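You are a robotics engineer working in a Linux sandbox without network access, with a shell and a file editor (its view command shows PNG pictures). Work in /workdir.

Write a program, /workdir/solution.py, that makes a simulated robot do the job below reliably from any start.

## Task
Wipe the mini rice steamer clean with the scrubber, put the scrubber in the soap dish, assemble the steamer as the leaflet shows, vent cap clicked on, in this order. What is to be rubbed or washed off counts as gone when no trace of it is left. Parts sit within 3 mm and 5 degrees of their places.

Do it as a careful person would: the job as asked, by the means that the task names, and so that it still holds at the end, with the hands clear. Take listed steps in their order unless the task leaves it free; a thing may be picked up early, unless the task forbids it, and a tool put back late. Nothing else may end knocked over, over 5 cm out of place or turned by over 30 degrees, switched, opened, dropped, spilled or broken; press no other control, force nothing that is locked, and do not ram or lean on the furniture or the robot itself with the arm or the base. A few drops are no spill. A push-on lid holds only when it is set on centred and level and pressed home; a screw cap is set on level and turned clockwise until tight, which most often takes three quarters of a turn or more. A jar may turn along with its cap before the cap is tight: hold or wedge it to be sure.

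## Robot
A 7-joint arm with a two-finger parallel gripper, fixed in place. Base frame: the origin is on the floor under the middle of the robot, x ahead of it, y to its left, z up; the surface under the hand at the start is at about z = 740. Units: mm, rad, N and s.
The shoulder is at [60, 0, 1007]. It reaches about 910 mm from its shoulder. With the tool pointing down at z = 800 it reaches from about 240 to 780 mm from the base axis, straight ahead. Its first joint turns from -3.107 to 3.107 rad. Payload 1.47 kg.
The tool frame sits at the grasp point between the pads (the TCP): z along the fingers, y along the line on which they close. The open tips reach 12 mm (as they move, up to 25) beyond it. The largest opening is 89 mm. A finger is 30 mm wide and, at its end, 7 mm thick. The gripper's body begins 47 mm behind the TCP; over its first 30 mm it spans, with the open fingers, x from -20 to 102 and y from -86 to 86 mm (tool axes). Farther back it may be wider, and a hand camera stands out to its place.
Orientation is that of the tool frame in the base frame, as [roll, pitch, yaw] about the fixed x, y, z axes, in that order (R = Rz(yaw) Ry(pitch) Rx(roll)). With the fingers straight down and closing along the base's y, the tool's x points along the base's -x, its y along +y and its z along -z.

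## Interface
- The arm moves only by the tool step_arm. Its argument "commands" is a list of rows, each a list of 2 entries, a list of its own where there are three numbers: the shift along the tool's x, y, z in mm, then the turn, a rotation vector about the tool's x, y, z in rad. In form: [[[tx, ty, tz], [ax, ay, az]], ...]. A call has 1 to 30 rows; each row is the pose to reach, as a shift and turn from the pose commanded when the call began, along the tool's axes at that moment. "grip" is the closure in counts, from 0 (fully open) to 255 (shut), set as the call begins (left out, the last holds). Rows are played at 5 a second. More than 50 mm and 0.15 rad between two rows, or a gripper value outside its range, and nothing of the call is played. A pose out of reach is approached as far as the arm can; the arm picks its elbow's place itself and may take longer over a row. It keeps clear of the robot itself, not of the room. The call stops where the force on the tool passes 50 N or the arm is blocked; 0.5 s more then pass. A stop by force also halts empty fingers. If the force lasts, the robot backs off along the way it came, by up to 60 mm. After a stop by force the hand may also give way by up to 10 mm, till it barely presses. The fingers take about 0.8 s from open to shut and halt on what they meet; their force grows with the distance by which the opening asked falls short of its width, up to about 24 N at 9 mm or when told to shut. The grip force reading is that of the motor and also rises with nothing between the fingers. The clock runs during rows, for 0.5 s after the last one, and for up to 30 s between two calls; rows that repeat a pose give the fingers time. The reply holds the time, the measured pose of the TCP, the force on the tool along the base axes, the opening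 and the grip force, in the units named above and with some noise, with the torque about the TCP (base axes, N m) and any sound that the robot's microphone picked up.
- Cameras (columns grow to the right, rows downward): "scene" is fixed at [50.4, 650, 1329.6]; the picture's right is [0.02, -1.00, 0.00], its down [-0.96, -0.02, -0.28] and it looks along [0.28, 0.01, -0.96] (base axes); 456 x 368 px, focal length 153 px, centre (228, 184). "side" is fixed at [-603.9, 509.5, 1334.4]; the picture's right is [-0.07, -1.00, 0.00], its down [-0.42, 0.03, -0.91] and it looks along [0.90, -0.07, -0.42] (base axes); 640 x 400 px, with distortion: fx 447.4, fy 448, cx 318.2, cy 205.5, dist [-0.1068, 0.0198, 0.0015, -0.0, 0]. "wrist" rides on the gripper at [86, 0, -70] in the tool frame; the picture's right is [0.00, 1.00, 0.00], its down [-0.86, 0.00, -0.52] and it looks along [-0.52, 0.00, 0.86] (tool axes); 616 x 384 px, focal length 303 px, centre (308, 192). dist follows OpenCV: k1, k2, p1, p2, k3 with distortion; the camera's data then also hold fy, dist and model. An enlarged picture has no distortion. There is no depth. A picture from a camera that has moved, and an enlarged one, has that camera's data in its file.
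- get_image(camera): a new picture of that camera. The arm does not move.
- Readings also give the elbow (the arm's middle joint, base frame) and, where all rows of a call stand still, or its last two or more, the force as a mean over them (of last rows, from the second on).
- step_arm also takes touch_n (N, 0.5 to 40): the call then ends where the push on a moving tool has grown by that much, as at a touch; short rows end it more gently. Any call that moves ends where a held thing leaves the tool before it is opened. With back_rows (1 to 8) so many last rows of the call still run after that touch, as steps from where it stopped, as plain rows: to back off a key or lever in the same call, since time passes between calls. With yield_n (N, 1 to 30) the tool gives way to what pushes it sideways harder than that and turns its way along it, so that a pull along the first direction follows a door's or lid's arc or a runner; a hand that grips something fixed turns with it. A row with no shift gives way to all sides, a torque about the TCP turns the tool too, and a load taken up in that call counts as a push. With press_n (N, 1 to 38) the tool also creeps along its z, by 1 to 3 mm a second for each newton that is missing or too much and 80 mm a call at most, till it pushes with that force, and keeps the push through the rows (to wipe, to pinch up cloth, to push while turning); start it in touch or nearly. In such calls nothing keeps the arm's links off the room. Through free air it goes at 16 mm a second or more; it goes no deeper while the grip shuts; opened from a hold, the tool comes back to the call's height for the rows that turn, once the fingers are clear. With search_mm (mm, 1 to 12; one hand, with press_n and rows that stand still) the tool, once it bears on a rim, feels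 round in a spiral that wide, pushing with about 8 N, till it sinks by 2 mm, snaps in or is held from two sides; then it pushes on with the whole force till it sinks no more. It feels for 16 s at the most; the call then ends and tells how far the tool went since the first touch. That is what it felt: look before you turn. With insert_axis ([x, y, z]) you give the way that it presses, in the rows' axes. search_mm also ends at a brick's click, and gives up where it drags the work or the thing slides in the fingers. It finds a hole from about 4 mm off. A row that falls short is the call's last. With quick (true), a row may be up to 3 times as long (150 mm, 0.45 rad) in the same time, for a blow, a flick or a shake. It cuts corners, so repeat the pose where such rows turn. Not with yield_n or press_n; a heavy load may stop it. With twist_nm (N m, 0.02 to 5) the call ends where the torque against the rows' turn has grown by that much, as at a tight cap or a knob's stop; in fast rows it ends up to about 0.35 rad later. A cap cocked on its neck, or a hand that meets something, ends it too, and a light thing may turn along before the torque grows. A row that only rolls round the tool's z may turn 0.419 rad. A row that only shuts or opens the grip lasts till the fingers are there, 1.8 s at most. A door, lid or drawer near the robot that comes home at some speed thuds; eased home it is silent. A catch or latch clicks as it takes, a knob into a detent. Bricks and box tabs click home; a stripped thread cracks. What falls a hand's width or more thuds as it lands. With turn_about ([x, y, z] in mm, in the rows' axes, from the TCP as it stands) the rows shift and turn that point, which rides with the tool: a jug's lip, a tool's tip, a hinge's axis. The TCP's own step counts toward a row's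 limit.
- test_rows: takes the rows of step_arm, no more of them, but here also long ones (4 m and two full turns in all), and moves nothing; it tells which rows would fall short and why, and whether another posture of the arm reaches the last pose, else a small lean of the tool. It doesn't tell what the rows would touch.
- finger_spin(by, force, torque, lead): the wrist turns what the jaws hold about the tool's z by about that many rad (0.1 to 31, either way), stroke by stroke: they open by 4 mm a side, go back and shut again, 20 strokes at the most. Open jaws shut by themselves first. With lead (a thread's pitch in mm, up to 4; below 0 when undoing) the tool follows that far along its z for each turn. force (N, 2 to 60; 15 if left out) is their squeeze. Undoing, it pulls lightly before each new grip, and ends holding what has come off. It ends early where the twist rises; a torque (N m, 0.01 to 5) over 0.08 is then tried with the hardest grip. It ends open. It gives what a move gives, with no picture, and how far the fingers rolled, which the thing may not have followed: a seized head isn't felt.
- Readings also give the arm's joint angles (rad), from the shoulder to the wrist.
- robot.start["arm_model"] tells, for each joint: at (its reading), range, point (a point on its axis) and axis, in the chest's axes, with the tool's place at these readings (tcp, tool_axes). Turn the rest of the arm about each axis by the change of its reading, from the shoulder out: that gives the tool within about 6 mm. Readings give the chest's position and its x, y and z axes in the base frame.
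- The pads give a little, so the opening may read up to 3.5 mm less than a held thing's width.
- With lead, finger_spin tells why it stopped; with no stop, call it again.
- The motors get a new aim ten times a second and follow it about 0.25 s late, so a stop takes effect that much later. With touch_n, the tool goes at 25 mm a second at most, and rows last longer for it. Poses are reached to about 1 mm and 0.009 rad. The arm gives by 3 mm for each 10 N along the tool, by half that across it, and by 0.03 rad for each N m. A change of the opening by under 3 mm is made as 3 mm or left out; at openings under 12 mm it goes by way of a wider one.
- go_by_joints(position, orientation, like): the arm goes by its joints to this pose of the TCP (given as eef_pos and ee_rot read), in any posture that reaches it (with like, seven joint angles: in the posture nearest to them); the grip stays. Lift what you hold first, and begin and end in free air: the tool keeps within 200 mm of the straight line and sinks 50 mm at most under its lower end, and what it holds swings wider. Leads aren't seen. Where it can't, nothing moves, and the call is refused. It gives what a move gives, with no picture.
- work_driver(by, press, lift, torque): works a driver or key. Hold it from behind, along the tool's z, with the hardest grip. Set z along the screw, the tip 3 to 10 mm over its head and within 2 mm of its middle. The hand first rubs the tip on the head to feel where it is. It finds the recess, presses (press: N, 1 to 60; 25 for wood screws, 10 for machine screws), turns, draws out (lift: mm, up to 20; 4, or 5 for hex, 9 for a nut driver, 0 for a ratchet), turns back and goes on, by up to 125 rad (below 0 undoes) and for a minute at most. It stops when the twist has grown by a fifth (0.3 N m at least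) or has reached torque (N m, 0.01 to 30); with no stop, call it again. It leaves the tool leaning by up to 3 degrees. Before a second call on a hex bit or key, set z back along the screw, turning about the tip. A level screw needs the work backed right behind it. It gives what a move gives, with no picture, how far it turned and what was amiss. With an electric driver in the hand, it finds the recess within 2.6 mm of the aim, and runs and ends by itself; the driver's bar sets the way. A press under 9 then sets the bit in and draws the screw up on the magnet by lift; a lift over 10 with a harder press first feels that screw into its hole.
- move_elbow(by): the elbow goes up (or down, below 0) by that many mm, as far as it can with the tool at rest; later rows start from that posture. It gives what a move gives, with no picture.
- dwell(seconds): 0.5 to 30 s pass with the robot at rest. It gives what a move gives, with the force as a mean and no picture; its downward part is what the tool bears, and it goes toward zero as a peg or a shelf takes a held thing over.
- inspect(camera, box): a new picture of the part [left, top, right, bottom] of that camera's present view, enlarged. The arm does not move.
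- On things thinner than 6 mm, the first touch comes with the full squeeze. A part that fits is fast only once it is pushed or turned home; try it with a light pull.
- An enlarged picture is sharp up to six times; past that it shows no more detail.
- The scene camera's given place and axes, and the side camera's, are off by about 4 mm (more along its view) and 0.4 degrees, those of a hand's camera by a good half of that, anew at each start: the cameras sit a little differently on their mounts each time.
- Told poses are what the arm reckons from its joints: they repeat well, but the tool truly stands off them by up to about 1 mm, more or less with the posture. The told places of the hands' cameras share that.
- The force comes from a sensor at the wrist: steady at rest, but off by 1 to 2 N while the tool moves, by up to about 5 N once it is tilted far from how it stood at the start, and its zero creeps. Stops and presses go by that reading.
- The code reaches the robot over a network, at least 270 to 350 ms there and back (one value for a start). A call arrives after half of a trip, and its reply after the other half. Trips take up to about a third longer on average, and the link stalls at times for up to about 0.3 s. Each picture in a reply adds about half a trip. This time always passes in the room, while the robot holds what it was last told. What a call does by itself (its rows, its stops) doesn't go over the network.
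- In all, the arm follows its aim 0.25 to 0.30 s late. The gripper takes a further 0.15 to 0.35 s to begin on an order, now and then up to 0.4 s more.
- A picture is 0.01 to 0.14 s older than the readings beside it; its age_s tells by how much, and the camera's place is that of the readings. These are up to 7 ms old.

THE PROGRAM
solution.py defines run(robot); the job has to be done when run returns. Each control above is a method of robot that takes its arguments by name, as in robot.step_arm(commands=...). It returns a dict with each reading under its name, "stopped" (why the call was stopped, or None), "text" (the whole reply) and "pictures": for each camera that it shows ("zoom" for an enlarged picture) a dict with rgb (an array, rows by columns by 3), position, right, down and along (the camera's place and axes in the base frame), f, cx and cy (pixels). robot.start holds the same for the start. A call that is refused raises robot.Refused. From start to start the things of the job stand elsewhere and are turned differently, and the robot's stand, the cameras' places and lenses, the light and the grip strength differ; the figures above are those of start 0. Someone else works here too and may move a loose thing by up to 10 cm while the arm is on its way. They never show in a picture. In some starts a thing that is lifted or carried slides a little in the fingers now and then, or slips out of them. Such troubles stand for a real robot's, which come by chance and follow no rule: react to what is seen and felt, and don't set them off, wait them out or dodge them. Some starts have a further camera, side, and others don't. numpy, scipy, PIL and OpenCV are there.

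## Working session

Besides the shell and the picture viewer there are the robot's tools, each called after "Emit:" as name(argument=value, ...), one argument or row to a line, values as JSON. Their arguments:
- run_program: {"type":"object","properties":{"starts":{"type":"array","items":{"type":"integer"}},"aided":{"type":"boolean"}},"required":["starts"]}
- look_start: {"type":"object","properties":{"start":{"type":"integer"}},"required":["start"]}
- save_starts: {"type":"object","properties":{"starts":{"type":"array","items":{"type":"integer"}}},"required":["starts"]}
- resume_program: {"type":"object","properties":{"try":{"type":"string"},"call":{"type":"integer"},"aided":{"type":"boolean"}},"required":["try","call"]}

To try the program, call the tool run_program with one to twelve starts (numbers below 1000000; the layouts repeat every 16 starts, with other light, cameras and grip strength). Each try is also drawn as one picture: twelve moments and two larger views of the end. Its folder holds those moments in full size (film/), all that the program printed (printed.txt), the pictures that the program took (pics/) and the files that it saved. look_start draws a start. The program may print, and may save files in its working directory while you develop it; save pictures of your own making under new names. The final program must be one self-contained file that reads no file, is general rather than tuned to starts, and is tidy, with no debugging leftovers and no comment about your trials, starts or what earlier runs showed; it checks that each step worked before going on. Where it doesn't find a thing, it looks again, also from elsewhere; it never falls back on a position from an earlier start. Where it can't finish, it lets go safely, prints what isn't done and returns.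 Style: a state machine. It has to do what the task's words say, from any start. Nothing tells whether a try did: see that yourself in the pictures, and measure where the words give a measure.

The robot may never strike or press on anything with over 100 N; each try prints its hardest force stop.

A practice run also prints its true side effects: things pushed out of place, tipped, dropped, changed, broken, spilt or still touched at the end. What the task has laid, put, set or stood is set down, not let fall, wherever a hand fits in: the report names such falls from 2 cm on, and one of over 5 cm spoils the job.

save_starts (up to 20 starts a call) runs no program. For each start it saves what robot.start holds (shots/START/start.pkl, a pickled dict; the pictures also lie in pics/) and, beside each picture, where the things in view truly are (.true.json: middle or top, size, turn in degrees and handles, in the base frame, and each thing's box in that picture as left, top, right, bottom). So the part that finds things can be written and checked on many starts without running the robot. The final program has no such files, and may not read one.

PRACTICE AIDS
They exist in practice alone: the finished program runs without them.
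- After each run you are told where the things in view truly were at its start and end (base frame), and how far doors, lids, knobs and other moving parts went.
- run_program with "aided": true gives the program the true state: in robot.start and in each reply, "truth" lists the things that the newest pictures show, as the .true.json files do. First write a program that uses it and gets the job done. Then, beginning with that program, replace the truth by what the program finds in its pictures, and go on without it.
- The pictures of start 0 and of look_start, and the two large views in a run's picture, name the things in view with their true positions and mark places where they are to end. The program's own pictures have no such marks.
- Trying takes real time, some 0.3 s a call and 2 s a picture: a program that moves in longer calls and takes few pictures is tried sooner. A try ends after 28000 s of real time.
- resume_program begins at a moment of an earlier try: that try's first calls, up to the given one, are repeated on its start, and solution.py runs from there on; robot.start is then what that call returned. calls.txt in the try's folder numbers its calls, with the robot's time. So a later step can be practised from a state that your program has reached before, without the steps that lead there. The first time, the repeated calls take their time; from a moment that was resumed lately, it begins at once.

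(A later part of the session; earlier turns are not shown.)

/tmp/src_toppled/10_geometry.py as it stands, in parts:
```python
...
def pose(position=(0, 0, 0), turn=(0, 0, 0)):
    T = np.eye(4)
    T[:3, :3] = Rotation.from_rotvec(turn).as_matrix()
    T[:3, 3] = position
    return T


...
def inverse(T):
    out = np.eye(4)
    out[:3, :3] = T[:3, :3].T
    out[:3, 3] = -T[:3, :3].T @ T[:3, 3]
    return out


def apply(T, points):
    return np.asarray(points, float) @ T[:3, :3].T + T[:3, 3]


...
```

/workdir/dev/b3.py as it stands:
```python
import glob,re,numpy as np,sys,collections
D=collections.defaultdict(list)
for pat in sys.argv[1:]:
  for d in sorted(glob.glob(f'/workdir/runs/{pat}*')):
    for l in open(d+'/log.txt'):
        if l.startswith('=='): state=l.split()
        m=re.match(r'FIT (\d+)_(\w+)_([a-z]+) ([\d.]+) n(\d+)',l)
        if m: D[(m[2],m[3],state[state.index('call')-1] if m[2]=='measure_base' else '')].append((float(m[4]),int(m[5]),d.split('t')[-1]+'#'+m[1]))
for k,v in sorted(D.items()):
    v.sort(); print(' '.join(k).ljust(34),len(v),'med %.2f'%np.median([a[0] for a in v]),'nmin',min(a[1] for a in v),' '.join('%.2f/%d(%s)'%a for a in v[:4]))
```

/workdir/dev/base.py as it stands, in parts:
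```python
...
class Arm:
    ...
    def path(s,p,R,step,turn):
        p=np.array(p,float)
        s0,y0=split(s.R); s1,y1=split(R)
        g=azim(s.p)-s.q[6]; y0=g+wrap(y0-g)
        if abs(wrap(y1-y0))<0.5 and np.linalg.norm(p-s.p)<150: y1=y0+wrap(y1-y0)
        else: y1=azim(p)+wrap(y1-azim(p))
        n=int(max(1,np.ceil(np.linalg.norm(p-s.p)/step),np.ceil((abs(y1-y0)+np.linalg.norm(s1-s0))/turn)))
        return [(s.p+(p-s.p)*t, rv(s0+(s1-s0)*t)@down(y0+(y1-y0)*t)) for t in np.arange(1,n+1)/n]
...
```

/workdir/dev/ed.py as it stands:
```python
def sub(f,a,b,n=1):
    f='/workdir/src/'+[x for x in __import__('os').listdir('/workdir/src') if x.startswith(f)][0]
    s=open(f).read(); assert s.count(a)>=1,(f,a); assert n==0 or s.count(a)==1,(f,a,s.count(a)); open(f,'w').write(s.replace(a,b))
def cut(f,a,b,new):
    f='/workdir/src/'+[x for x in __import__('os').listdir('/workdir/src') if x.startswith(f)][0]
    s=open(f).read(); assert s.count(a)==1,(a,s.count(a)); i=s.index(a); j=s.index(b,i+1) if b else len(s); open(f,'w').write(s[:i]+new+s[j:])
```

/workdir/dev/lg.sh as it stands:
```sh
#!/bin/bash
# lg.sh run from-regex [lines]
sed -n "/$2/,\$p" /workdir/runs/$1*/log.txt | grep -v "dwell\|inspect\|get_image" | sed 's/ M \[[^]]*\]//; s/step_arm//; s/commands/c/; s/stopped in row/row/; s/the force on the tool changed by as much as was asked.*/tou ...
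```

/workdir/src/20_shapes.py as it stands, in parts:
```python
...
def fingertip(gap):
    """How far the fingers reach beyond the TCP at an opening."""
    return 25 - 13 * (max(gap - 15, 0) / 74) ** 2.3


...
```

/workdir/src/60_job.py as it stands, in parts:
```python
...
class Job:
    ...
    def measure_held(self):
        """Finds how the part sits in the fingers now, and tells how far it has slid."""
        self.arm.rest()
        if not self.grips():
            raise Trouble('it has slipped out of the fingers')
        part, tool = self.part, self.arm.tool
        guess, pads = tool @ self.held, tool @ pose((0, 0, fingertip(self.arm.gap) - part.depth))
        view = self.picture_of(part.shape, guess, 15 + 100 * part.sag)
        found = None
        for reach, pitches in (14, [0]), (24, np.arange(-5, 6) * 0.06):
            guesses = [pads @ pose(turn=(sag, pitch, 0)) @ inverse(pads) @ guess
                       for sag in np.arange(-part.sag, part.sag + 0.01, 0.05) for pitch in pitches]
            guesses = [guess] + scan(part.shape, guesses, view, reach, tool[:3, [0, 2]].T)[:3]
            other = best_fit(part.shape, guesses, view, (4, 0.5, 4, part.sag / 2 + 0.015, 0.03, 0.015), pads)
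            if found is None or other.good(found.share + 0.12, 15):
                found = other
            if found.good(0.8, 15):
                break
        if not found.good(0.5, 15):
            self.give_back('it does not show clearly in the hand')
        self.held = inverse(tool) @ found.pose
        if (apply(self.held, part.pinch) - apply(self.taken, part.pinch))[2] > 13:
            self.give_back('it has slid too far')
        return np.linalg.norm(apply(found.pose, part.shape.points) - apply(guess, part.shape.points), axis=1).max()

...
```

Emit:
run_program(
  starts=[41,42,43,44,45,46,47,48],
  aided=true,
)

```text
start 41: the program ran to its end; ended at 839 s after 444 calls; force stops 0; side effects: none; picture: runs/025_start41/film.png
truly, at the start (base frame, mm): scrubber middle [348.0, 634.0, 809.0], turned 133.0 degrees; mini rice steamer middle [411.0, 431.0, 812.0], turned -45.0 degrees; wand dish top [299.0, 317.0, 744.0], turned -43.0 degrees; mini steamer pot middle [145.0, 509.0, 787.0], turned 133.0 degrees; steam basket middle [571.0, 67.0, 761.0], turned 133.0 degrees; sealing ring middle [651.0, 249.0, 752.0], turned 133.0 degrees; mini steamer lid middle [204.0, 695.0, 776.0], turned 71.0 degrees; steam valve middle [74.0, 634.0, 754.0], turned 133.0 degrees; drip cup middle [442.0, 176.0, 768.0], turned 131.0 degrees; paddle holder middle [19.0, 578.0, 771.0], turned 28.0 degrees; mini rice paddle middle [734.0, 158.0, 750.0], turned 81.0 degrees; vent cap middle [521.0, 185.0, 757.0], turned 133.0 degrees
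truly, at the end (base frame, mm): scrubber middle [299.0, 316.0, 809.0], turned -165.0 degrees; mini rice steamer middle [411.0, 431.0, 812.0], turned -45.0 degrees; wand dish top [299.0, 317.0, 744.0], turned -43.0 degrees; mini steamer pot middle [407.0, 434.0, 829.0], turned 59.0 degrees; steam basket middle [409.0, 433.0, 858.0], turned 163.0 degrees; sealing ring middle [408.0, 433.0, 870.0], turned 162.0 degrees; mini steamer lid middle [413.0, 437.0, 903.0], turned -44.0 degrees; steam valve middle [437.0, 463.0, 911.0], turned 89.0 degrees; drip cup middle [485.0, 356.0, 824.0], turned 135.0 degrees; paddle holder middle [332.0, 508.0, 823.0], turned -44.0 degrees; mini rice paddle middle [328.0, 511.0, 880.0], turned -44.0 degrees; vent cap middle [438.0, 462.0, 915.0], turned 179.0 degrees; dish tray middle [177.0, 614.0, 746.0], turned -47.0 degrees; soap dish middle [299.0, 317.0, 747.0], turned -43.0 degrees; leaflet middle [720.0, 587.0, 873.0], turned -38.0 degrees
pick (valve): the valve is no longer where it was
The steamer is clean and assembled.

start 42: the program ran to its end; ended at 851 s after 472 calls; force stops 0; side effects: none; picture: runs/025_start42/film.png
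truly, at the start (base frame, mm): scrubber middle [276.0, 641.0, 809.0], turned 135.0 degrees; mini rice steamer middle [339.0, 454.0, 812.0], turned 44.0 degrees; wand dish top [227.0, 297.0, 744.0], turned 121.0 degrees; mini steamer pot middle [78.0, 509.0, 787.0], turned 135.0 degrees; steam basket middle [510.0, 72.0, 761.0], turned 135.0 degrees; sealing ring middle [571.0, 268.0, 752.0], turned 135.0 degrees; mini steamer lid middle [130.0, 697.0, 776.0], turned 73.0 degrees; steam valve middle [2.0, 631.0, 754.0], turned 135.0 degrees; drip cup middle [391.0, 288.0, 764.0], turned 135.0 degrees; paddle holder middle [-51.0, 573.0, 771.0], turned 30.0 degrees; mini rice paddle middle [670.0, 169.0, 750.0], turned 84.0 degrees; vent cap middle [456.0, 188.0, 757.0], turned 135.0 degrees; soap dish middle [227.0, 297.0, 747.0], turned 121.0 degrees
truly, at the end (base frame, mm): scrubber middle [227.0, 297.0, 809.0], turned -164.0 degrees; mini rice steamer middle [339.0, 454.0, 812.0], turned 44.0 degrees; wand dish top [227.0, 297.0, 744.0], turned 121.0 degrees; mini steamer pot middle [337.0, 450.0, 829.0], turned 119.0 degrees; steam basket middle [338.0, 451.0, 858.0], turned 176.0 degrees; sealing ring middle [337.0, 452.0, 870.0], turned 179.0 degrees; mini steamer lid middle [333.0, 456.0, 903.0], turned 45.0 degrees; steam valve middle [309.0, 480.0, 911.0], turned 105.0 degrees; drip cup middle [414.0, 526.0, 824.0], turned -136.0 degrees; paddle holder middle [261.0, 376.0, 823.0], turned 44.0 degrees; mini rice paddle middle [258.0, 373.0, 880.0], turned 44.0 degrees; vent cap middle [309.0, 481.0, 915.0], turned 166.0 degrees; soap dish middle [227.0, 297.0, 747.0], turned 121.0 degrees; dish tray middle [106.0, 615.0, 746.0], turned -45.0 degrees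; dish tray middle [541.0, 181.0, 746.0], turned -45.0 degrees
pick (pot): the pot is no longer where it was
place (sealing ring): it has slid too far
The steamer is clean and assembled.

start 43: the program ran to its end; ended at 828 s after 437 calls; force stops 0; side effects: none; picture: runs/025_start43/film.png
truly, at the start (base frame, mm): scrubber middle [276.0, 641.0, 809.0], turned 135.0 degrees; mini rice steamer middle [341.0, 451.0, 812.0], turned -43.0 degrees; wand dish top [197.0, 342.0, 744.0], turned 125.0 degrees; mini steamer pot middle [78.0, 509.0, 787.0], turned 135.0 degrees; steam basket middle [508.0, 49.0, 761.0], turned -116.0 degrees; sealing ring middle [566.0, 271.0, 752.0], turned 135.0 degrees; mini steamer lid middle [130.0, 697.0, 776.0], turned 73.0 degrees; steam valve middle [2.0, 631.0, 754.0], turned 135.0 degrees; drip cup middle [298.0, 226.0, 764.0], turned -142.0 degrees; paddle holder middle [-51.0, 573.0, 771.0], turned 30.0 degrees; mini rice paddle middle [666.0, 172.0, 750.0], turned 84.0 degrees; vent cap middle [382.0, 128.0, 757.0], turned 40.0 degrees; soap dish middle [197.0, 342.0, 747.0], turned 125.0 degrees
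truly, at the end (base frame, mm): scrubber middle [198.0, 342.0, 809.0], turned -175.0 degrees; mini rice steamer middle [341.0, 451.0, 812.0], turned -43.0 degrees; wand dish top [197.0, 342.0, 744.0], turned 125.0 degrees; mini steamer pot middle [338.0, 452.0, 829.0], turned 47.0 degrees; steam basket middle [338.0, 454.0, 858.0], turned -50.0 degrees; sealing ring middle [339.0, 451.0, 870.0], turned 167.0 degrees; mini steamer lid middle [344.0, 457.0, 903.0], turned -43.0 degrees; steam valve middle [368.0, 484.0, 911.0], turned 107.0 degrees; drip cup middle [418.0, 379.0, 824.0], turned 137.0 degrees; paddle holder middle [260.0, 525.0, 823.0], turned -43.0 degrees; mini rice paddle middle [257.0, 528.0, 880.0], turned -43.0 degrees; vent cap middle [368.0, 483.0, 915.0], turned 87.0 degrees; dish tray middle [106.0, 615.0, 746.0], turned -45.0 degrees; soap dish middle [197.0, 342.0, 747.0], turned 125.0 degrees; leaflet middle [537.0, 712.0, 873.0], turned -42.0 degrees
The steamer is clean and assembled.

start 44: the program ran to its end; ended at 814 s after 436 calls; force stops 0; side effects: none; picture: runs/025_start44/film.png
truly, at the start (base frame, mm): scrubber middle [348.0, 628.0, 809.0], turned 134.0 degrees; mini rice steamer middle [431.0, 450.0, 812.0], turned -43.0 degrees; wand dish top [275.0, 352.0, 744.0], turned -41.0 degrees; mini steamer pot middle [149.0, 499.0, 787.0], turned 134.0 degrees; steam basket middle [599.0, 60.0, 761.0], turned 141.0 degrees; sealing ring middle [639.0, 260.0, 752.0], turned 141.0 degrees; mini steamer lid middle [203.0, 687.0, 776.0], turned 72.0 degrees; steam valve middle [74.0, 623.0, 754.0], turned 134.0 degrees; drip cup middle [342.0, 249.0, 764.0], turned -97.0 degrees; paddle holder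 middle [20.0, 565.0, 771.0], turned 29.0 degrees; mini rice paddle middle [748.0, 173.0, 750.0], turned 90.0 degrees; vent cap middle [533.0, 169.0, 757.0], turned 141.0 degrees
truly, at the end (base frame, mm): scrubber middle [275.0, 352.0, 809.0], turned 174.0 degrees; mini rice steamer middle [431.0, 450.0, 812.0], turned -43.0 degrees; wand dish top [275.0, 352.0, 744.0], turned -41.0 degrees; mini steamer pot middle [427.0, 452.0, 829.0], turned 62.0 degrees; steam basket middle [428.0, 453.0, 858.0], turned -175.0 degrees; sealing ring middle [429.0, 453.0, 870.0], turned 173.0 degrees; mini steamer lid middle [434.0, 456.0, 903.0], turned -42.0 degrees; steam valve middle [458.0, 483.0, 911.0], turned 92.0 degrees; drip cup middle [508.0, 380.0, 824.0], turned 137.0 degrees; paddle holder middle [350.0, 525.0, 823.0], turned -43.0 degrees; mini rice paddle middle [347.0, 528.0, 880.0], turned -42.0 degrees; vent cap middle [457.0, 482.0, 915.0], turned -169.0 degrees; dish tray middle [178.0, 605.0, 746.0], turned -46.0 degrees; soap dish middle [275.0, 352.0, 747.0], turned -41.0 degrees; leaflet middle [727.0, 624.0, 873.0], turned -62.0 degrees
pick (lid): stopped in row 4: the held thing left the tool; the commanded pose is now the measured one
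The steamer is clean and assembled.

start 45: the program ran to its end; ended at 780 s after 415 calls; force stops 0; side effects: none; picture: runs/025_start45/film.png
truly, at the start (base frame, mm): scrubber middle [382.0, 535.0, 809.0], turned 135.0 degrees; mini rice steamer middle [463.0, 339.0, 812.0], turned -55.0 degrees; wand dish top [316.0, 214.0, 744.0], turned 156.0 degrees; mini steamer pot middle [184.0, 403.0, 787.0], turned 135.0 degrees; steam basket middle [635.0, -48.0, 761.0], turned 137.0 degrees; sealing ring middle [688.0, 149.0, 752.0], turned 137.0 degrees; mini steamer lid middle [236.0, 591.0, 776.0], turned 73.0 degrees; steam valve middle [108.0, 525.0, 754.0], turned 135.0 degrees; drip cup middle [435.0, 108.0, 764.0], turned -100.0 degrees; paddle holder middle [55.0, 467.0, 771.0], turned 30.0 degrees; mini rice paddle middle [791.0, 54.0, 750.0], turned 86.0 degrees; vent cap middle [516.0, 12.0, 757.0], turned -50.0 degrees; dish tray middle [212.0, 509.0, 746.0], turned -45.0 degrees; soap dish middle [316.0, 214.0, 747.0], turned 156.0 degrees
truly, at the end (base frame, mm): scrubber middle [317.0, 214.0, 809.0], turned -9.0 degrees; mini rice steamer middle [463.0, 340.0, 812.0], turned -55.0 degrees; wand dish top [316.0, 214.0, 744.0], turned 156.0 degrees; mini steamer pot middle [461.0, 342.0, 829.0], turned 51.0 degrees; steam basket middle [461.0, 342.0, 858.0], turned 172.0 degrees; sealing ring middle [460.0, 342.0, 870.0], turned 173.0 degrees; mini steamer lid middle [466.0, 345.0, 903.0], turned -55.0 degrees; steam valve middle [495.0, 366.0, 911.0], turned 79.0 degrees; drip cup middle [523.0, 253.0, 824.0], turned 125.0 degrees; paddle holder middle [399.0, 429.0, 823.0], turned -55.0 degrees; mini rice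 paddle middle [396.0, 433.0, 880.0], turned -54.0 degrees; vent cap middle [495.0, 365.0, 916.0], turned 0.0 degrees; dish tray middle [212.0, 509.0, 746.0], turned -45.0 degrees; soap dish middle [316.0, 214.0, 747.0], turned 156.0 degrees; leaflet middle [740.0, 596.0, 873.0], turned -54.0 degrees
The steamer is clean and assembled.

start 46: the program ran to its end; ended at 785 s after 427 calls; force stops 0; side effects: none; picture: runs/025_start46/film.png
truly, at the start (base frame, mm): scrubber middle [331.0, 682.0, 809.0], turned 131.0 degrees; mini rice steamer middle [388.0, 474.0, 812.0], turned -45.0 degrees; wand dish top [242.0, 351.0, 744.0], turned -121.0 degrees; mini steamer pot middle [124.0, 565.0, 787.0], turned 131.0 degrees; steam basket middle [546.0, 97.0, 761.0], turned 135.0 degrees; sealing ring middle [606.0, 293.0, 752.0], turned 135.0 degrees; mini steamer lid middle [190.0, 749.0, 776.0], turned 69.0 degrees; steam valve middle [58.0, 693.0, 754.0], turned 131.0 degrees; drip cup middle [332.0, 263.0, 764.0], turned 86.0 degrees; paddle holder middle [0.0, 639.0, 771.0], turned 26.0 degrees; mini rice paddle middle [706.0, 195.0, 750.0], turned 84.0 degrees; vent cap middle [491.0, 212.0, 757.0], turned 135.0 degrees
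truly, at the end (base frame, mm): scrubber middle [242.0, 351.0, 809.0], turned -171.0 degrees; mini rice steamer middle [388.0, 474.0, 812.0], turned -45.0 degrees; wand dish top [242.0, 351.0, 744.0], turned -121.0 degrees; mini steamer pot middle [386.0, 475.0, 829.0], turned 41.0 degrees; steam basket middle [386.0, 476.0, 858.0], turned -179.0 degrees; sealing ring middle [387.0, 475.0, 870.0], turned 165.0 degrees; mini steamer lid middle [391.0, 479.0, 903.0], turned -45.0 degrees; steam valve middle [416.0, 504.0, 911.0], turned 105.0 degrees; drip cup middle [462.0, 399.0, 824.0], turned -45.0 degrees; paddle holder middle [310.0, 551.0, 823.0], turned -45.0 degrees; mini rice paddle middle [307.0, 554.0, 880.0], turned -45.0 degrees; vent cap middle [416.0, 504.0, 915.0], turned 165.0 degrees; dish tray middle [160.0, 669.0, 746.0], turned -49.0 degrees; soap dish middle [242.0, 351.0, 747.0], turned -121.0 degrees; leaflet middle [569.0, 746.0, 873.0], turned -49.0 degrees
The steamer is clean and assembled.

start 47: the program ran to its end; ended at 778 s after 405 calls; force stops 0; side effects: none; picture: runs/025_start47/film.png
truly, at the start (base frame, mm): scrubber middle [382.0, 535.0, 809.0], turned 135.0 degrees; mini rice steamer middle [461.0, 350.0, 812.0], turned -43.0 degrees; wand dish top [360.0, 183.0, 744.0], turned -17.0 degrees; mini steamer pot middle [184.0, 403.0, 787.0], turned 135.0 degrees; steam basket middle [622.0, -11.0, 761.0], turned 128.0 degrees; sealing ring middle [707.0, 175.0, 752.0], turned 128.0 degrees; mini steamer lid middle [236.0, 591.0, 776.0], turned 73.0 degrees; steam valve middle [108.0, 525.0, 754.0], turned 135.0 degrees; drip cup middle [522.0, 91.0, 768.0], turned 49.0 degrees; paddle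 holder middle [55.0, 467.0, 771.0], turned 30.0 degrees; mini rice paddle middle [793.0, 65.0, 750.0], turned 76.0 degrees; vent cap middle [582.0, 110.0, 757.0], turned 128.0 degrees; dish tray middle [212.0, 509.0, 746.0], turned -45.0 degrees
truly, at the end (base frame, mm): scrubber middle [360.0, 183.0, 809.0], turned 13.0 degrees; mini rice steamer middle [461.0, 350.0, 812.0], turned -43.0 degrees; wand dish top [360.0, 183.0, 744.0], turned -17.0 degrees; mini steamer pot middle [459.0, 351.0, 829.0], turned 62.0 degrees; steam basket middle [459.0, 351.0, 858.0], turned 175.0 degrees; sealing ring middle [458.0, 352.0, 870.0], turned 145.0 degrees; mini steamer lid middle [464.0, 356.0, 903.0], turned -44.0 degrees; steam valve middle [488.0, 382.0, 911.0], turned 90.0 degrees; drip cup middle [537.0, 278.0, 824.0], turned -44.0 degrees; paddle holder middle [381.0, 425.0, 823.0], turned -44.0 degrees; mini rice paddle middle [378.0, 427.0, 880.0], turned -44.0 degrees; vent cap middle [488.0, 382.0, 915.0], turned 145.0 degrees; dish tray middle [212.0, 509.0, 746.0], turned -45.0 degrees; soap dish middle [360.0, 183.0, 747.0], turned -17.0 degrees; leaflet middle [723.0, 590.0, 873.0], turned -35.0 degrees
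The steamer is clean and assembled.

start 48: the program ran to its end; ended at 804 s after 433 calls; force stops 0; side effects: none; picture: runs/025_start48/film.png
truly, at the start (base frame, mm): scrubber middle [350.0, 709.0, 809.0], turned 135.0 degrees; mini rice steamer middle [396.0, 485.0, 812.0], turned -40.0 degrees; wand dish top [257.0, 344.0, 744.0], turned -133.0 degrees; mini steamer pot middle [151.0, 579.0, 787.0], turned 135.0 degrees; steam basket middle [561.0, 122.0, 761.0], turned 134.0 degrees; sealing ring middle [619.0, 320.0, 752.0], turned -46.0 degrees; mini steamer lid middle [205.0, 767.0, 776.0], turned 73.0 degrees; steam valve middle [76.0, 702.0, 754.0], turned 135.0 degrees; drip cup middle [332.0, 267.0, 764.0], turned -31.0 degrees; paddle holder middle [23.0, 644.0, 771.0], turned 30.0 degrees; mini rice paddle middle [722.0, 217.0, 750.0], turned 84.0 degrees; vent cap middle [508.0, 238.0, 757.0], turned 134.0 degrees
truly, at the end (base frame, mm): scrubber middle [257.0, 345.0, 809.0], turned -163.0 degrees; mini rice steamer middle [396.0, 485.0, 812.0], turned -40.0 degrees; wand dish top [257.0, 344.0, 744.0], turned -133.0 degrees; mini steamer pot middle [392.0, 487.0, 829.0], turned 65.0 degrees; steam basket middle [393.0, 486.0, 858.0], turned 170.0 degrees; sealing ring middle [393.0, 486.0, 870.0], turned -11.0 degrees; mini steamer lid middle [398.0, 491.0, 903.0], turned -39.0 degrees; steam valve middle [420.0, 519.0, 911.0], turned 125.0 degrees; drip cup middle [476.0, 418.0, 824.0], turned -40.0 degrees; paddle holder middle [311.0, 555.0, 823.0], turned -40.0 degrees; mini rice paddle middle [307.0, 558.0, 880.0], turned -39.0 degrees; vent cap middle [420.0, 518.0, 915.0], turned 171.0 degrees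; dish tray middle [180.0, 685.0, 746.0], turned -45.0 degrees; soap dish middle [257.0, 344.0, 747.0], turned -133.0 degrees; leaflet middle [684.0, 663.0, 873.0], turned -33.0 degrees
pick (sealing ring): the sealing ring is no longer where it was
The steamer is clean and assembled.
```

```bash
cd /workdir; python dev/dg.py 025 | grep -v "gbj\|0.00 \[0. 0. 0.\] place lid"; python dev/b3.py 025; cat dev/b1.py
```

```text
025_start41 scr:-0.1/1.0,0.7/0° pot:9.1/1.3,0.4/0° bas:0.3/0.9,0.3/0° rin:4.8/0.4,0.4/0° lid:0.6/0.2,0.1/0° val:4.4/1.0,0.2/0° cap:1.1 cup:0.1/0.8,-0.1/1° hol:-0.7/0.3,-0.9/0° pad:0.1/4.2,0.1/3°/0.8,0.1/0°
  pick valve call 226 @231: Trouble('the valve is no longer where it was')
025_start42 scr:-0.2/0.2,0.7/0° pot:8.9/1.2,0.5/0° bas:0.2/0.2,0.1/0° rin:6.1/0.8,0.4/0° lid:0.7/1.0,0.1/1° val:0.4/0.8,0.5/0° cap:1.6 cup:0.0/0.5,0.2/1° hol:-0.7/0.6,-0.9/0° pad:0.8/3.0,-0.2/2°/0.4,-0.5/0°
  pick pot call 100 @108: Trouble('the pot is no longer where it was')
  held basket #039 0.99 [ 0.2  0.  -4.5] [ 0.1  0.1 -0. ]
  held ring #049 1.00 [0.1 0.5 6.7] [-3.9 -0.1  0. ]
  place sealing ring call 190 @197: Trouble('it has slid too far')
  held valve #074 1.00 [-0.2 -0.   5.6] [ 0.   0.1 -0. ]
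  held paddle #107 1.00 [ 1.8 -0.7  1.2] [0.  3.3 0.3]
025_start43 scr:0.1/0.5,0.7/0° pot:7.7/0.4,0.2/0° bas:0.3/0.6,0.1/0° rin:6.9/1.4,0.7/0° lid:1.4/0.7,1.0/0° val:2.6/1.4,0.6/0° cap:1.5 cup:0.9/0.7,0.8/1° hol:0.5/0.6,0.1/0° pad:-0.3/1.3,0.3/0°
  held pot #028 0.99 [-0.2 -5.2  5.3] [ 4.4 -0.1 -0.1]
025_start44 scr:-0.5/0.3,0.4/0° pot:8.5/1.7,0.1/0° bas:-0.4/0.5,0.2/0° rin:5.6/0.6,0.4/0° lid:0.4/0.5,0.1/0° val:3.9/0.4,0.1/0° cap:1.3 cup:0.1/0.2,-0.1/1° hol:-0.7/0.8,-0.7/0° pad:-0.3/0.4,0.2/0°
  held pot #028 0.98 [ 0.1 -2.6  2.2] [2.1 0.  0.1]
  SLIP pick lid call 190 @201 [224.1, 676.6, 846.3]
  SLIP pick lid call 190 @201 [224.1, 676.6, 846.3]
  SLIP pick lid call 190 @201 [224.1, 676.6, 846.3]
  held cup #084 1.00 [-0.1  0.  -4.2] [0.  0.4 0. ]
  held holder #093 0.94 [0.  0.  3.4] [-0.   0.9  0. ]
025_start45 scr:-2.2/1.2,-0.7/0° pot:9.0/0.5,0.6/0° bas:0.5/0.7,0.3/0° rin:4.3/0.1,0.5/0° lid:0.1/0.2,-0.0/1° val:4.2/0.7,0.6/0° cap:1.1 cup:-0.1/0.3,-0.0/1° hol:-0.6/0.7,-0.4/0° pad:0.4/0.3,0.0/0°
025_start46 scr:1.7/0.3,0.3/0° pot:10.6/0.5,0.5/0° bas:0.5/0.7,0.4/0° rin:7.2/1.3,0.5/0° lid:0.7/0.3,0.3/0° val:5.0/0.1,0.2/0° cap:1.3 cup:0.4/0.4,0.4/1° hol:-0.2/0.6,-0.2/0° pad:0.0/0.8,0.1/0°
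025_start47 scr:-0.3/0.6,0.5/0° pot:10.2/0.6,0.1/0° bas:0.9/0.3,0.7/0° rin:6.0/0.7,0.5/0° lid:0.9/0.8,0.4/0° val:4.3/0.7,-0.2/0° cap:1.2 cup:0.3/0.2,0.3/1° hol:-0.8/0.4,-0.8/0° pad:-0.1/0.4,0.2/0°
025_start48 scr:2.2/1.2,0.6/0° pot:10.1/1.2,0.3/0° bas:0.2/0.7,0.3/0° rin:5.1/0.2,0.7/0° lid:0.2/0.5,0.2/0° val:2.6/0.3,-0.4/0° cap:1.4 cup:0.1/0.8,0.2/1° hol:-0.7/0.2,-0.8/0° pad:-0.7/0.9,-0.2/1°
  pick sealing ring call 164 @172: Trouble('the sealing ring is no longer where it was')
calibrate steamer                  40 med 0.94 nmin 181 0.91/197(44#002) 0.91/199(46#002) 0.92/184(41#002) 0.92/199(48#002)
check basket                       8 med 0.99 nmin 160 0.96/161(43#040) 0.96/163(46#040) 0.98/161(42#042) 0.99/160(48#040)
check cup                          8 med 0.98 nmin 163 0.82/164(42#094) 0.98/163(45#084) 0.98/164(44#087) 0.98/164(46#084)
check holder                       8 med 1.00 nmin 266 0.99/267(42#103) 0.99/268(43#093) 1.00/266(44#096) 1.00/266(47#093)
check lid                          8 med 0.96 nmin 148 0.94/151(45#058) 0.95/152(46#058) 0.95/152(47#058) 0.96/157(42#068)
check paddle                       10 med 1.00 nmin 55 0.98/56(41#108) 0.98/57(41#109) 1.00/55(42#117) 1.00/62(42#118)
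check pot                          8 med 0.97 nmin 188 0.95/191(43#031) 0.96/189(46#031) 0.97/188(45#031) 0.97/189(41#031)
check ring                         8 med 0.98 nmin 122 0.96/132(42#059) 0.97/125(43#049) 0.98/122(45#049) 0.98/127(46#049)
check scrubber                     8 med 1.00 nmin 74 0.96/74(46#022) 0.97/77(48#022) 0.99/82(41#022) 1.00/82(42#022)
check valve                        8 med 1.00 nmin 77 1.00/77(47#067) 1.00/77(48#069) 1.00/79(41#068) 1.00/80(44#070)
measure_base dish scrubber         16 med 1.00 nmin 66 0.70/79(45#018) 0.99/70(46#018) 0.99/80(44#018) 1.00/66(46#021)
measure_base holder paddle         16 med 1.00 nmin 139 0.89/139(45#106) 0.96/195(42#113) 0.98/194(45#103) 0.98/214(43#103)
measure_base lid cap               16 med 0.83 nmin 84 0.74/91(47#075) 0.76/88(43#075) 0.76/95(42#085) 0.80/95(41#076)
measure_base lid valve             16 med 0.89 nmin 89 0.78/89(47#066) 0.83/90(43#066) 0.83/116(42#076) 0.83/128(42#073)
measure_base pot basket            16 med 1.00 nmin 21 1.00/21(41#039) 1.00/21(42#041) 1.00/21(43#036) 1.00/21(43#039)
measure_base steamer cup           16 med 0.95 nmin 21 0.76/21(43#083) 0.77/22(44#086) 0.82/22(41#084) 0.86/22(46#083)
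measure_base steamer holder        16 med 0.96 nmin 21 0.77/22(42#102) 0.92/26(42#099) 0.93/27(41#090) 0.95/21(41#093)
measure_base steamer lid           16 med 0.00 nmin 0 0.00/0(41#054) 0.00/0(41#057) 0.00/0(42#064) 0.00/0(42#067)
measure_base steamer pot           16 med 0.94 nmin 88 0.88/107(44#027) 0.89/97(44#030) 0.91/88(41#030) 0.92/88(46#030)
measure_base steamer ring          17 med 0.93 nmin 43 0.77/56(47#048) 0.88/68(43#048) 0.89/63(41#048) 0.90/60(46#048)
measure_base steamer scrubber      24 med 0.94 nmin 154 0.90/154(47#010) 0.91/156(47#013) 0.91/156(47#016) 0.91/164(44#016)
measure_held basket                24 med 0.97 nmin 139 0.93/145(44#037) 0.94/145(44#038) 0.95/146(48#037) 0.95/146(48#038)
measure_held cap                   24 med 0.99 nmin 168 0.81/182(47#074) 0.93/182(42#083) 0.97/176(44#077) 0.97/179(45#074)
measure_held cup                   24 med 0.98 nmin 157 0.82/163(45#079) 0.87/162(44#082) 0.87/163(43#079) 0.88/159(46#079)
measure_held holder                24 med 0.97 nmin 234 0.93/238(43#090) 0.93/238(43#091) 0.93/238(47#091) 0.93/241(44#094)
measure_held lid                   24 med 0.94 nmin 123 0.86/125(47#056) 0.88/126(47#053) 0.90/123(47#055) 0.90/126(45#055)
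measure_held paddle                44 med 0.93 nmin 27 0.83/48(44#108) 0.83/48(44#109) 0.85/47(41#106) 0.85/47(44#105)
measure_held pot                   24 med 0.99 nmin 151 0.98/151(46#029) 0.98/155(44#028) 0.99/151(46#026) 0.99/151(46#028)
measure_held ring                  28 med 0.90 nmin 74 0.86/91(42#050) 0.88/76(46#044) 0.88/77(45#047) 0.88/77(46#047)
measure_held scrubber              40 med 0.94 nmin 66 0.83/71(48#020) 0.83/89(47#019) 0.83/89(47#020) 0.85/88(45#020)
measure_held valve                 24 med 1.00 nmin 66 1.00/66(48#064) 1.00/66(48#066) 1.00/66(48#067) 1.00/68(41#063)
pick basket                        24 med 0.93 nmin 173 0.91/173(41#033) 0.92/175(44#033) 0.92/203(41#032) 0.92/203(47#032)
pick cap                           24 med 0.95 nmin 275 0.90/275(45#069) 0.92/275(44#071) 0.92/550(45#070) 0.93/275(41#070)
pick cup                           24 med 0.90 nmin 223 0.84/224(43#076) 0.84/225(47#077) 0.85/449(43#078) 0.86/224(46#077)
pick holder                        24 med 1.00 nmin 286 1.00/286(42#096) 1.00/286(47#086) 1.00/287(44#089) 1.00/287(48#088)
pick lid                           27 med 0.96 nmin 144 0.92/144(45#051) 0.93/147(47#051) 0.93/155(42#061) 0.93/156(44#054)
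pick paddle                        48 med 0.94 nmin 61 0.84/92(47#094) 0.89/157(47#096) 0.90/92(45#099) 0.90/96(48#096)
pick pot                           26 med 1.00 nmin 183 0.11/183(42#024) 0.99/183(41#024) 0.99/183(43#024) 0.99/183(48#024)
pick ring                          29 med 1.00 nmin 119 0.14/129(48#042) 0.93/326(42#045) 0.95/321(42#053) 0.96/321(45#043)
pick scrubber                      24 med 0.97 nmin 88 0.93/92(48#006) 0.94/182(46#008) 0.95/98(43#006) 0.95/188(48#008)
pick valve                         25 med 1.00 nmin 163 0.06/163(41#059) 0.99/163(43#060) 1.00/163(41#060) 1.00/163(41#061)
import glob,re,numpy as np,sys
rows=[]
for d in sorted(glob.glob('/workdir/runs/018*')+glob.glob('/workdir/runs/02*')):
    st=pot=bas=ring=None; lastst=None
    for l in open(d+'/log.txt'):
        m=re.match(r'FIT \d+_(\w+?)_(\w+) [\d.]+ n\d+ \[(.*?)\] y(\S+) .*T \[(.*?)\] y(\S+)',l)
        if not m: continue
        p=np.array(m[3].split(),float); T=np.array(m[5].split(','),float); w=m[1]+'_'+m[2]
        if w=='measure_base_steamer' and pot is None: st=p; yaw=np.radians(float(m[6])); Ts=T
        if w=='check_pot': pot=p; Tp=T
        if w=='check_basket': bas=p; Tb=T
        if w=='check_ring': ring=p; Tr=T
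    if bas is None: continue
    R=np.array([[np.cos(yaw),-np.sin(yaw)],[np.sin(yaw),np.cos(yaw)]]); ax=Ts[:2]-R@[2.7,0.5]
    f=lambda v:'%s %.1f'%((R.T@v[:2]).round(1),np.linalg.norm(v[:2]))
    print(d.split('/')[-1],'pot',f(pot-st),'bas',f(bas-st),' TRUE pot',f(Tp[:2]-ax),'bas',f(Tb[:2]-ax),'ring',f(Tr[:2]-ax))
```

```bash
cd /workdir && dev/lg.sh 025_start42 '== pick sealing ring' 60 220 | grep -v "dwell\|inspect" | head -50
```

```text
== pick sealing ring call 175
 176 352s {c: 4, grip: 168} [337.3, 449.8, 933.6] F [0.0, -0.1, 0.1] gap 31.3 
 177 354s {c: 1} [337.2, 450.2, 950.2] F [-0.1, 0.1, 0.0] gap 31.3 
 178 357s {c: 11} [590.4, 191.1, 948.9] F [-0.2, 0.3, 0.0] gap 31.3 
 179 358s {c: 4} [591.4, 189.8, 878.3] F [-0.2, 0.0, 0.2] gap 31.3 
FIT 043_pick_ring 1.00 n201 [571.4 267.3 752.6] y0.0 t0.0 d [ 1.4 -0.8 0.5] [0. 0. 0.] T [571.0, 268.0, 752.0] y135.0 t0 z[744.0, 760.0]
 182 361s {c: 3} [592.7, 190.1, 797.6] F [0.0, -0.1, 0.0] gap 31.3 
FIT 044_pick_ring 1.00 n126 [571.4 267.1 751.8] y0.0 t0.0 d [-0. -0.2 -0.7] [0. 0. 0.] T [571.0, 268.0, 752.0] y135.0 t0 z[744.0, 760.0]
FIT 045_pick_ring 0.93 n326 [571.4 267.2 752.5] y0.0 t0.0 d [0.1 0.1 0.7] [0. 0. 0.] T [571.0, 268.0, 752.0] y135.0 t0 z[744.0, 760.0]
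 185 365s {c: 5, touch_n: 5} [592.1, 190.0, 777.4] F [-0.2, 0.1, 0.4] gap 31.3 
 186 367s {c: 4, grip: 255} [592.1, 189.7, 777.5] F [-0.3, 0.1, 0.4] gap 9.9 
 187 369s {c: 4} [592.2, 189.4, 807.9] F [-0.1, 0.3, -0.5] gap 9.9 
FIT 046_measure_held_ring 0.89 n80 [571.3 266.9 781.5] y-0.0 t0.4 d [0.1 0.3 0.9] [-0.2 0.2 0. ] T [571.0, 267.0, 782.0] y135.0 t0 z[774.0, 790.0]
 190 373s {c: 8} [591.3, 188.9, 961.1] F [-0.2, -0.1, -0.5] gap 9.9 
== place sealing ring call 190
 191 376s {c: 9} [393.3, 393.6, 960.3] F [-0.3, 0.1, -0.5] gap 9.9 
 192 377s {c: 1} [393.3, 393.1, 945.0] F [-0.2, 0.0, -0.7] gap 9.9 
FIT 047_measure_base_steamer 1.00 n43 [337.7 451.2 809.8] y43.8 t0.0 d [ 0. 0.1 -0.3] [ 0. 0. -0.1] T [339.0, 454.0, 812.0] y44.0 t0 z[740.0, 884.0]
FIT 048_measure_held_ring 0.89 n80 [338.1 451.1 919.7] y28.7 t0.3 d [-0. 0. 0.1] [-0.1 -0.1 0. ] T [338.0, 451.0, 920.0] y164.0 t0 z[912.0, 928.0]
 196 381s {c: 3} [392.8, 394.1, 916.2] F [0.2, 0.1, -0.4] gap 9.9 
FIT 049_measure_held_ring 1.00 n75 [337.8 451.6 884.2] y28.7 t3.9 d [0.1 0.5 6.7] [-3.9 -0.1 0. ] T [337.0, 451.0, 884.0] y164.0 t4 z[868.0, 900.0]
!! Trouble(it has slid too far)
>> place (sealing ring): it has slid too far
== recover sealing ring call 198
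== set_down sealing ring call 198
 199 384s {c: 3} [393.0, 392.9, 971.9] F [0.0, 0.0, -0.5] gap 9.9 
 200 387s {c: 9} [592.6, 189.6, 960.6] F [0.0, 0.2, -0.5] gap 9.9 
 201 389s {c: 7} [592.4, 187.9, 829.5] F [-0.2, -0.2, -0.3] gap 9.9 
FIT 050_measure_held_ring 0.86 n91 [570.9 266.8 802.1] y0.1 t0.4 d [-0. 0. 0.4] [-0.3 0.2 0. ] T [570.0, 267.0, 802.0] y135.0 t0 z[794.0, 811.0]
 204 392s {c: 1} [593.1, 187.8, 817.9] F [0.2, -0.2, 0.0] gap 9.9 
 205 396s {c: 15, touch_n: 3} [592.7, 188.4, 778.7] F [0.3, 0.2, 0.3] gap 9.9 q [ 0.5 0.57 -0.21 1.84 0.28 0.76 -0.14] STOP row 15: touch
 206 398s {c: 4, grip: 190} [592.8, 188.3, 778.7] F [0.1, 0.1, 0.3] gap 22.3 
== choose sealing ring call 206
== pick sealing ring call 206
 207 401s {c: 4, grip: 168} [592.8, 188.3, 778.7] F [0.1, 0.2, 0.1] gap 30.4 
 208 404s {c: 9} [596.0, 174.3, 952.1] F [0.2, 0.0, 0.0] gap 30.4 
 209 406s {c: 6} [530.6, 336.2, 950.4] F [0.4, -0.5, 0.0] gap 30.4 
 210 407s {c: 4} [530.6, 336.8, 878.7] F [0.2, -0.1, 0.1] gap 30.4 
FIT 051_pick_ring 1.00 n200 [570.6 267.5 752.6] y0.0 t0.0 d [-0.9 0.3 0.1] [0. 0. 0.] T [571.0, 267.0, 752.0] y135.0 t0 z[744.0, 760.0]
 213 410s {c: 3} [530.3, 337.2, 797.4] F [0.2, -0.1, 0.3] gap 30.4 
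FIT 052_pick_ring 1.00 n123 [570.4 267.7 752. ] y0.0 t0.0 d [-0.2 0.1 -0.6] [0. 0. 0.] T [571.0, 267.0, 752.0] y135.0 t0 z[744.0, 760.0]
FIT 053_pick_ring 0.95 n321 [570.6 267.6 752.6] y0.0 t0.0 d [ 0.2 -0.1 0.6] [0. 0. 0.] T [571.0, 267.0, 752.0] y135.0 t0 z[744.0, 760.0]
 216 414s {c: 5, touch_n: 5} [531.2, 337.0, 778.0] F [0.0, -0.2, 0.5] gap 30.4 
 217 416s {c: 4, grip: 255} [531.1, 336.9, 777.7] F [0.0, -0.3, 0.4] gap 9.9 
 218 418s {c: 4} [530.8, 336.7, 807.6] F [0.2, 0.0, -0.6] gap 9.9 
FIT 054_measure_held_ring 0.90 n77 [570.7 267.4 781.6] y0.1 t0.4 d [0.3 0.2 0.8] [ 0.3 0.3 -0.1] T [571.0, 267.0, 782.0] y136.0 t0 z[774.0, 790.0]
 221 422s {c: 8} [530.9, 336.9, 960.7] F [0.3, 0.1, -1.0] gap 9.9 
== place sealing ring call 221
 222 425s {c: 10} [261.4, 473.2, 959.2] F [0.0, 0.2, -0.2] gap 9.9 
 223 426s {c: 1} [261.2, 475.4, 945.9] F [0.2, 0.1, -0.2] gap 9.9 
```

```bash
cd /workdir && cat > /tmp/e.py <<'EOF'
import sys; sys.path.insert(0,'dev')
from ed import *
sub('60','''        guess, pads = tool @ self.held, tool @ pose((0, 0, fingertip(self.arm.gap) - part.depth))
''','''        pinch = np.array([0, 0, fingertip(self.arm.gap) - part.depth])
        guess, pads = tool @ self.held, tool @ pose(pinch)
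''')
sub('60','''        if (apply(self.held, part.pinch) - apply(self.taken, part.pinch))[2] > 13:''','''        if (apply(self.held @ inverse(self.taken), pinch) - pinch)[2] > 13:''')
EOF
python /tmp/e.py && sed -n '/def measure_held/,/def measure_base/p' src/60_job.py; grep -h "measure_held_\(valve\|scrubber\|cap\|basket\)" runs/025_start4[12]/log.txt | cut -c1-150
```

```text
    def measure_held(self):
        """Finds how the part sits in the fingers now, and tells how far it has slid."""
        self.arm.rest()
        if not self.grips():
            raise Trouble('it has slipped out of the fingers')
        part, tool = self.part, self.arm.tool
        pinch = np.array([0, 0, fingertip(self.arm.gap) - part.depth])
        guess, pads = tool @ self.held, tool @ pose(pinch)
        view = self.picture_of(part.shape, guess, 15 + 100 * part.sag)
        found = None
        for reach, pitches in (14, [0]), (24, np.arange(-5, 6) * 0.06):
            guesses = [pads @ pose(turn=(sag, pitch, 0)) @ inverse(pads) @ guess
                       for sag in np.arange(-part.sag, part.sag + 0.01, 0.05) for pitch in pitches]
            guesses = [guess] + scan(part.shape, guesses, view, reach, tool[:3, [0, 2]].T)[:3]
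            other = best_fit(part.shape, guesses, view, (4, 0.5, 4, part.sag / 2 + 0.015, 0.03, 0.015), pads)
            if found is None or other.good(found.share + 0.12, 15):
                found = other
            if found.good(0.8, 15):
                break
        if not found.good(0.5, 15):
            self.give_back('it does not show clearly in the hand')
        self.held = inverse(tool) @ found.pose
        if (apply(self.held @ inverse(self.taken), pinch) - pinch)[2] > 13:
            self.give_back('it has slid too far')
        return np.linalg.norm(apply(found.pose, part.shape.points) - apply(guess, part.shape.points), axis=1).max()

    def measure_base(self, shape, spread):
FIT 009_measure_held_scrubber 0.98 n86 [347.8 633.8 839.5] y-0.0 t0.1 d [-0.1 -0.   0.6] [-0.1  0.   0. ] T [348.0, 633.0, 839.0] y133.0 t0 z[774.0, 9
FIT 012_measure_held_scrubber 0.99 n86 [432.1 434.2 952.4] y-23.6 t0.2 d [ 0.1 -0.  -0.2] [ 0.  -0.2  0. ] T [432.0, 434.0, 952.0] y109.0 t0 z[886.0, 
FIT 015_measure_held_scrubber 0.94 n86 [430.4 433.9 952. ] y-24.2 t0.2 d [-0.3 -0.1 -0. ] [ 0.1 -0.3  0.1] T [430.0, 433.0, 952.0] y109.0 t0 z[886.0, 
FIT 019_measure_held_scrubber 0.93 n85 [299.6 318.3 846. ] y62.2 t0.5 d [-0.3 -0.   0.1] [ 0.  -0.3  0. ] T [300.0, 318.0, 846.0] y-165.0 t0 z[780.0, 
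FIT 020_measure_held_scrubber 0.91 n85 [298.4 316.9 826.1] y62.2 t0.1 d [ 0.  0. -0.] [-0.  0.  0.] T [299.0, 317.0, 826.0] y-165.0 t0 z[761.0, 891.0]
FIT 035_measure_held_basket 0.96 n146 [570.3  67.6 791.3] y-0.0 t0.2 d [-0.  -0.3  0.3] [-0.1 -0.1  0. ] T [571.0, 67.0, 792.0] y133.0 t0 z[774.0, 809
FIT 037_measure_held_basket 0.97 n146 [406.4 433.  914.4] y30.8 t0.1 d [ 0.  0. -0.] [-0. -0. -0.] T [407.0, 433.0, 915.0] y164.0 t0 z[897.0, 932.0]
FIT 038_measure_held_basket 0.97 n146 [407.3 433.9 896.6] y30.3 t0.1 d [-0.  0.  0.] [ 0. -0. -0.] T [408.0, 434.0, 897.0] y163.0 t0 z[879.0, 915.0]
FIT 063_measure_held_valve 1.00 n68 [ 74.1 633.9 784.9] y-0.0 t0.1 d [ 0.1  0.3 -0.3] [-0.1 -0.   0. ] T [74.0, 634.0, 785.0] y134.0 t0 z[774.0, 795.0
FIT 065_measure_held_valve 1.00 n68 [436.3 463.1 948.7] y-44.4 t0.1 d [-0.1  0.   0.1] [-0.  -0.1 -0. ] T [437.0, 463.0, 949.0] y89.0 t0 z[938.0, 959.
FIT 066_measure_held_valve 1.00 n68 [438.  462.4 928.9] y-44.4 t0.0 d [ 0.1 -0.  -0. ] [ 0.   0.1 -0. ] T [438.0, 462.0, 929.0] y89.0 t0 z[918.0, 939.
FIT 072_measure_held_cap 1.00 n168 [520.9 184.9 786.6] y0.0 t0.3 d [-0.3 -0.   0. ] [-0.3  0.  -0. ] T [521.0, 185.0, 787.0] y133.0 t0 z[773.0, 800.0]
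FIT 074_measure_held_cap 0.99 n168 [437.2 461.8 960.8] y45.6 t0.3 d [0.  0.  0.1] [ 0.  -0.4 -0. ] T [438.0, 462.0, 961.0] y178.0 t0 z[948.0, 975.0]
FIT 075_measure_held_cap 0.98 n168 [437.5 463.4 941.3] y45.6 t0.2 d [ 0.1 -0.  -0.1] [ 0.  -0.1  0. ] T [438.0, 463.0, 942.0] y178.0 t0 z[928.0, 955.0
FIT 009_measure_held_scrubber 0.95 n85 [276.9 640.8 839.5] y-0.0 t0.2 d [-0.6  0.2  0.6] [-0.1 -0.1  0. ] T [276.0, 640.0, 839.0] y135.0 t0 z[774.0, 9
FIT 012_measure_held_scrubber 0.94 n85 [326.8 473.4 952. ] y-31.5 t0.1 d [ 0.  -0.1 -0.1] [ 0.1 -0.   0.1] T [326.0, 473.0, 951.0] y104.0 t0 z[886.0, 
FIT 015_measure_held_scrubber 0.93 n86 [327.1 474.5 951.1] y-31.5 t0.2 d [-0.  -0.  -0.1] [-0.  -0.1  0.1] T [327.0, 474.0, 950.0] y104.0 t0 z[885.0, 
FIT 019_measure_held_scrubber 0.95 n86 [227.  298.7 842.9] y60.7 t0.4 d [-0.6 -0.   2.4] [ 0.1 -0.3  0. ] T [227.0, 298.0, 842.0] y-164.0 t0 z[777.0, 
FIT 020_measure_held_scrubber 0.90 n86 [226.7 296.6 826.6] y60.6 t0.3 d [-0.1 -0.   0. ] [-0.  0.  0.] T [227.0, 296.0, 826.0] y-164.0 t0 z[761.0, 891
FIT 037_measure_held_basket 0.97 n146 [510.4  72.3 791.1] y-0.0 t0.0 d [ 0.1  0.1 -0.1] [-0. -0.  0.] T [510.0, 72.0, 791.0] y135.0 t0 z[773.0, 808.0]
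FIT 039_measure_held_basket 0.99 n139 [337.  450.6 920.5] y43.9 t0.0 d [ 0.2  0.  -4.5] [ 0.1  0.1 -0. ] T [337.0, 451.0, 920.0] y176.0 t0 z[903.0, 93
FIT 040_measure_held_basket 0.98 n139 [337.4 449.8 896.2] y43.5 t0.1 d [-0.  0. -0.] [ 0. -0. -0.] T [337.0, 450.0, 896.0] y175.0 t0 z[879.0, 914.0]
FIT 072_measure_held_valve 1.00 n68 [  2.5 630.8 784.4] y0.0 t0.1 d [-0.6 -0.2 -1. ] [ 0.1 -0.  -0. ] T [2.0, 630.0, 784.0] y135.0 t0 z[773.0, 794.0]
FIT 074_measure_held_valve 1.00 n71 [308.8 480.7 943.9] y-30.7 t0.1 d [-0.2 -0.   5.6] [ 0.   0.1 -0. ] T [309.0, 481.0, 944.0] y104.0 t0 z[933.0, 954
FIT 075_measure_held_valve 1.00 n71 [308.9 480.6 929.2] y-29.7 t0.2 d [ 0.1 -0.  -0.1] [ 0. -0. -0.] T [308.0, 480.0, 929.0] y105.0 t0 z[918.0, 940.0]
FIT 081_measure_held_cap 0.98 n182 [455.7 187.7 787.3] y-0.0 t0.2 d [-0.  -0.6  0.3] [-0.2 -0.1  0. ] T [456.0, 188.0, 788.0] y135.0 t0 z[774.0, 801.0
FIT 083_measure_held_cap 0.93 n182 [308.2 480.3 961.1] y30.5 t0.3 d [ 0.1 -0.  -0.1] [ 0.1 -0.2 -0. ] T [308.0, 480.0, 961.0] y166.0 t0 z[947.0, 975.0
FIT 084_measure_held_cap 0.99 n182 [309.1 480.2 941.5] y30.0 t0.2 d [-0. -0.  0.] [ 0. -0.  0.] T [309.0, 480.0, 942.0] y165.0 t0 z[928.0, 955.0]
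```

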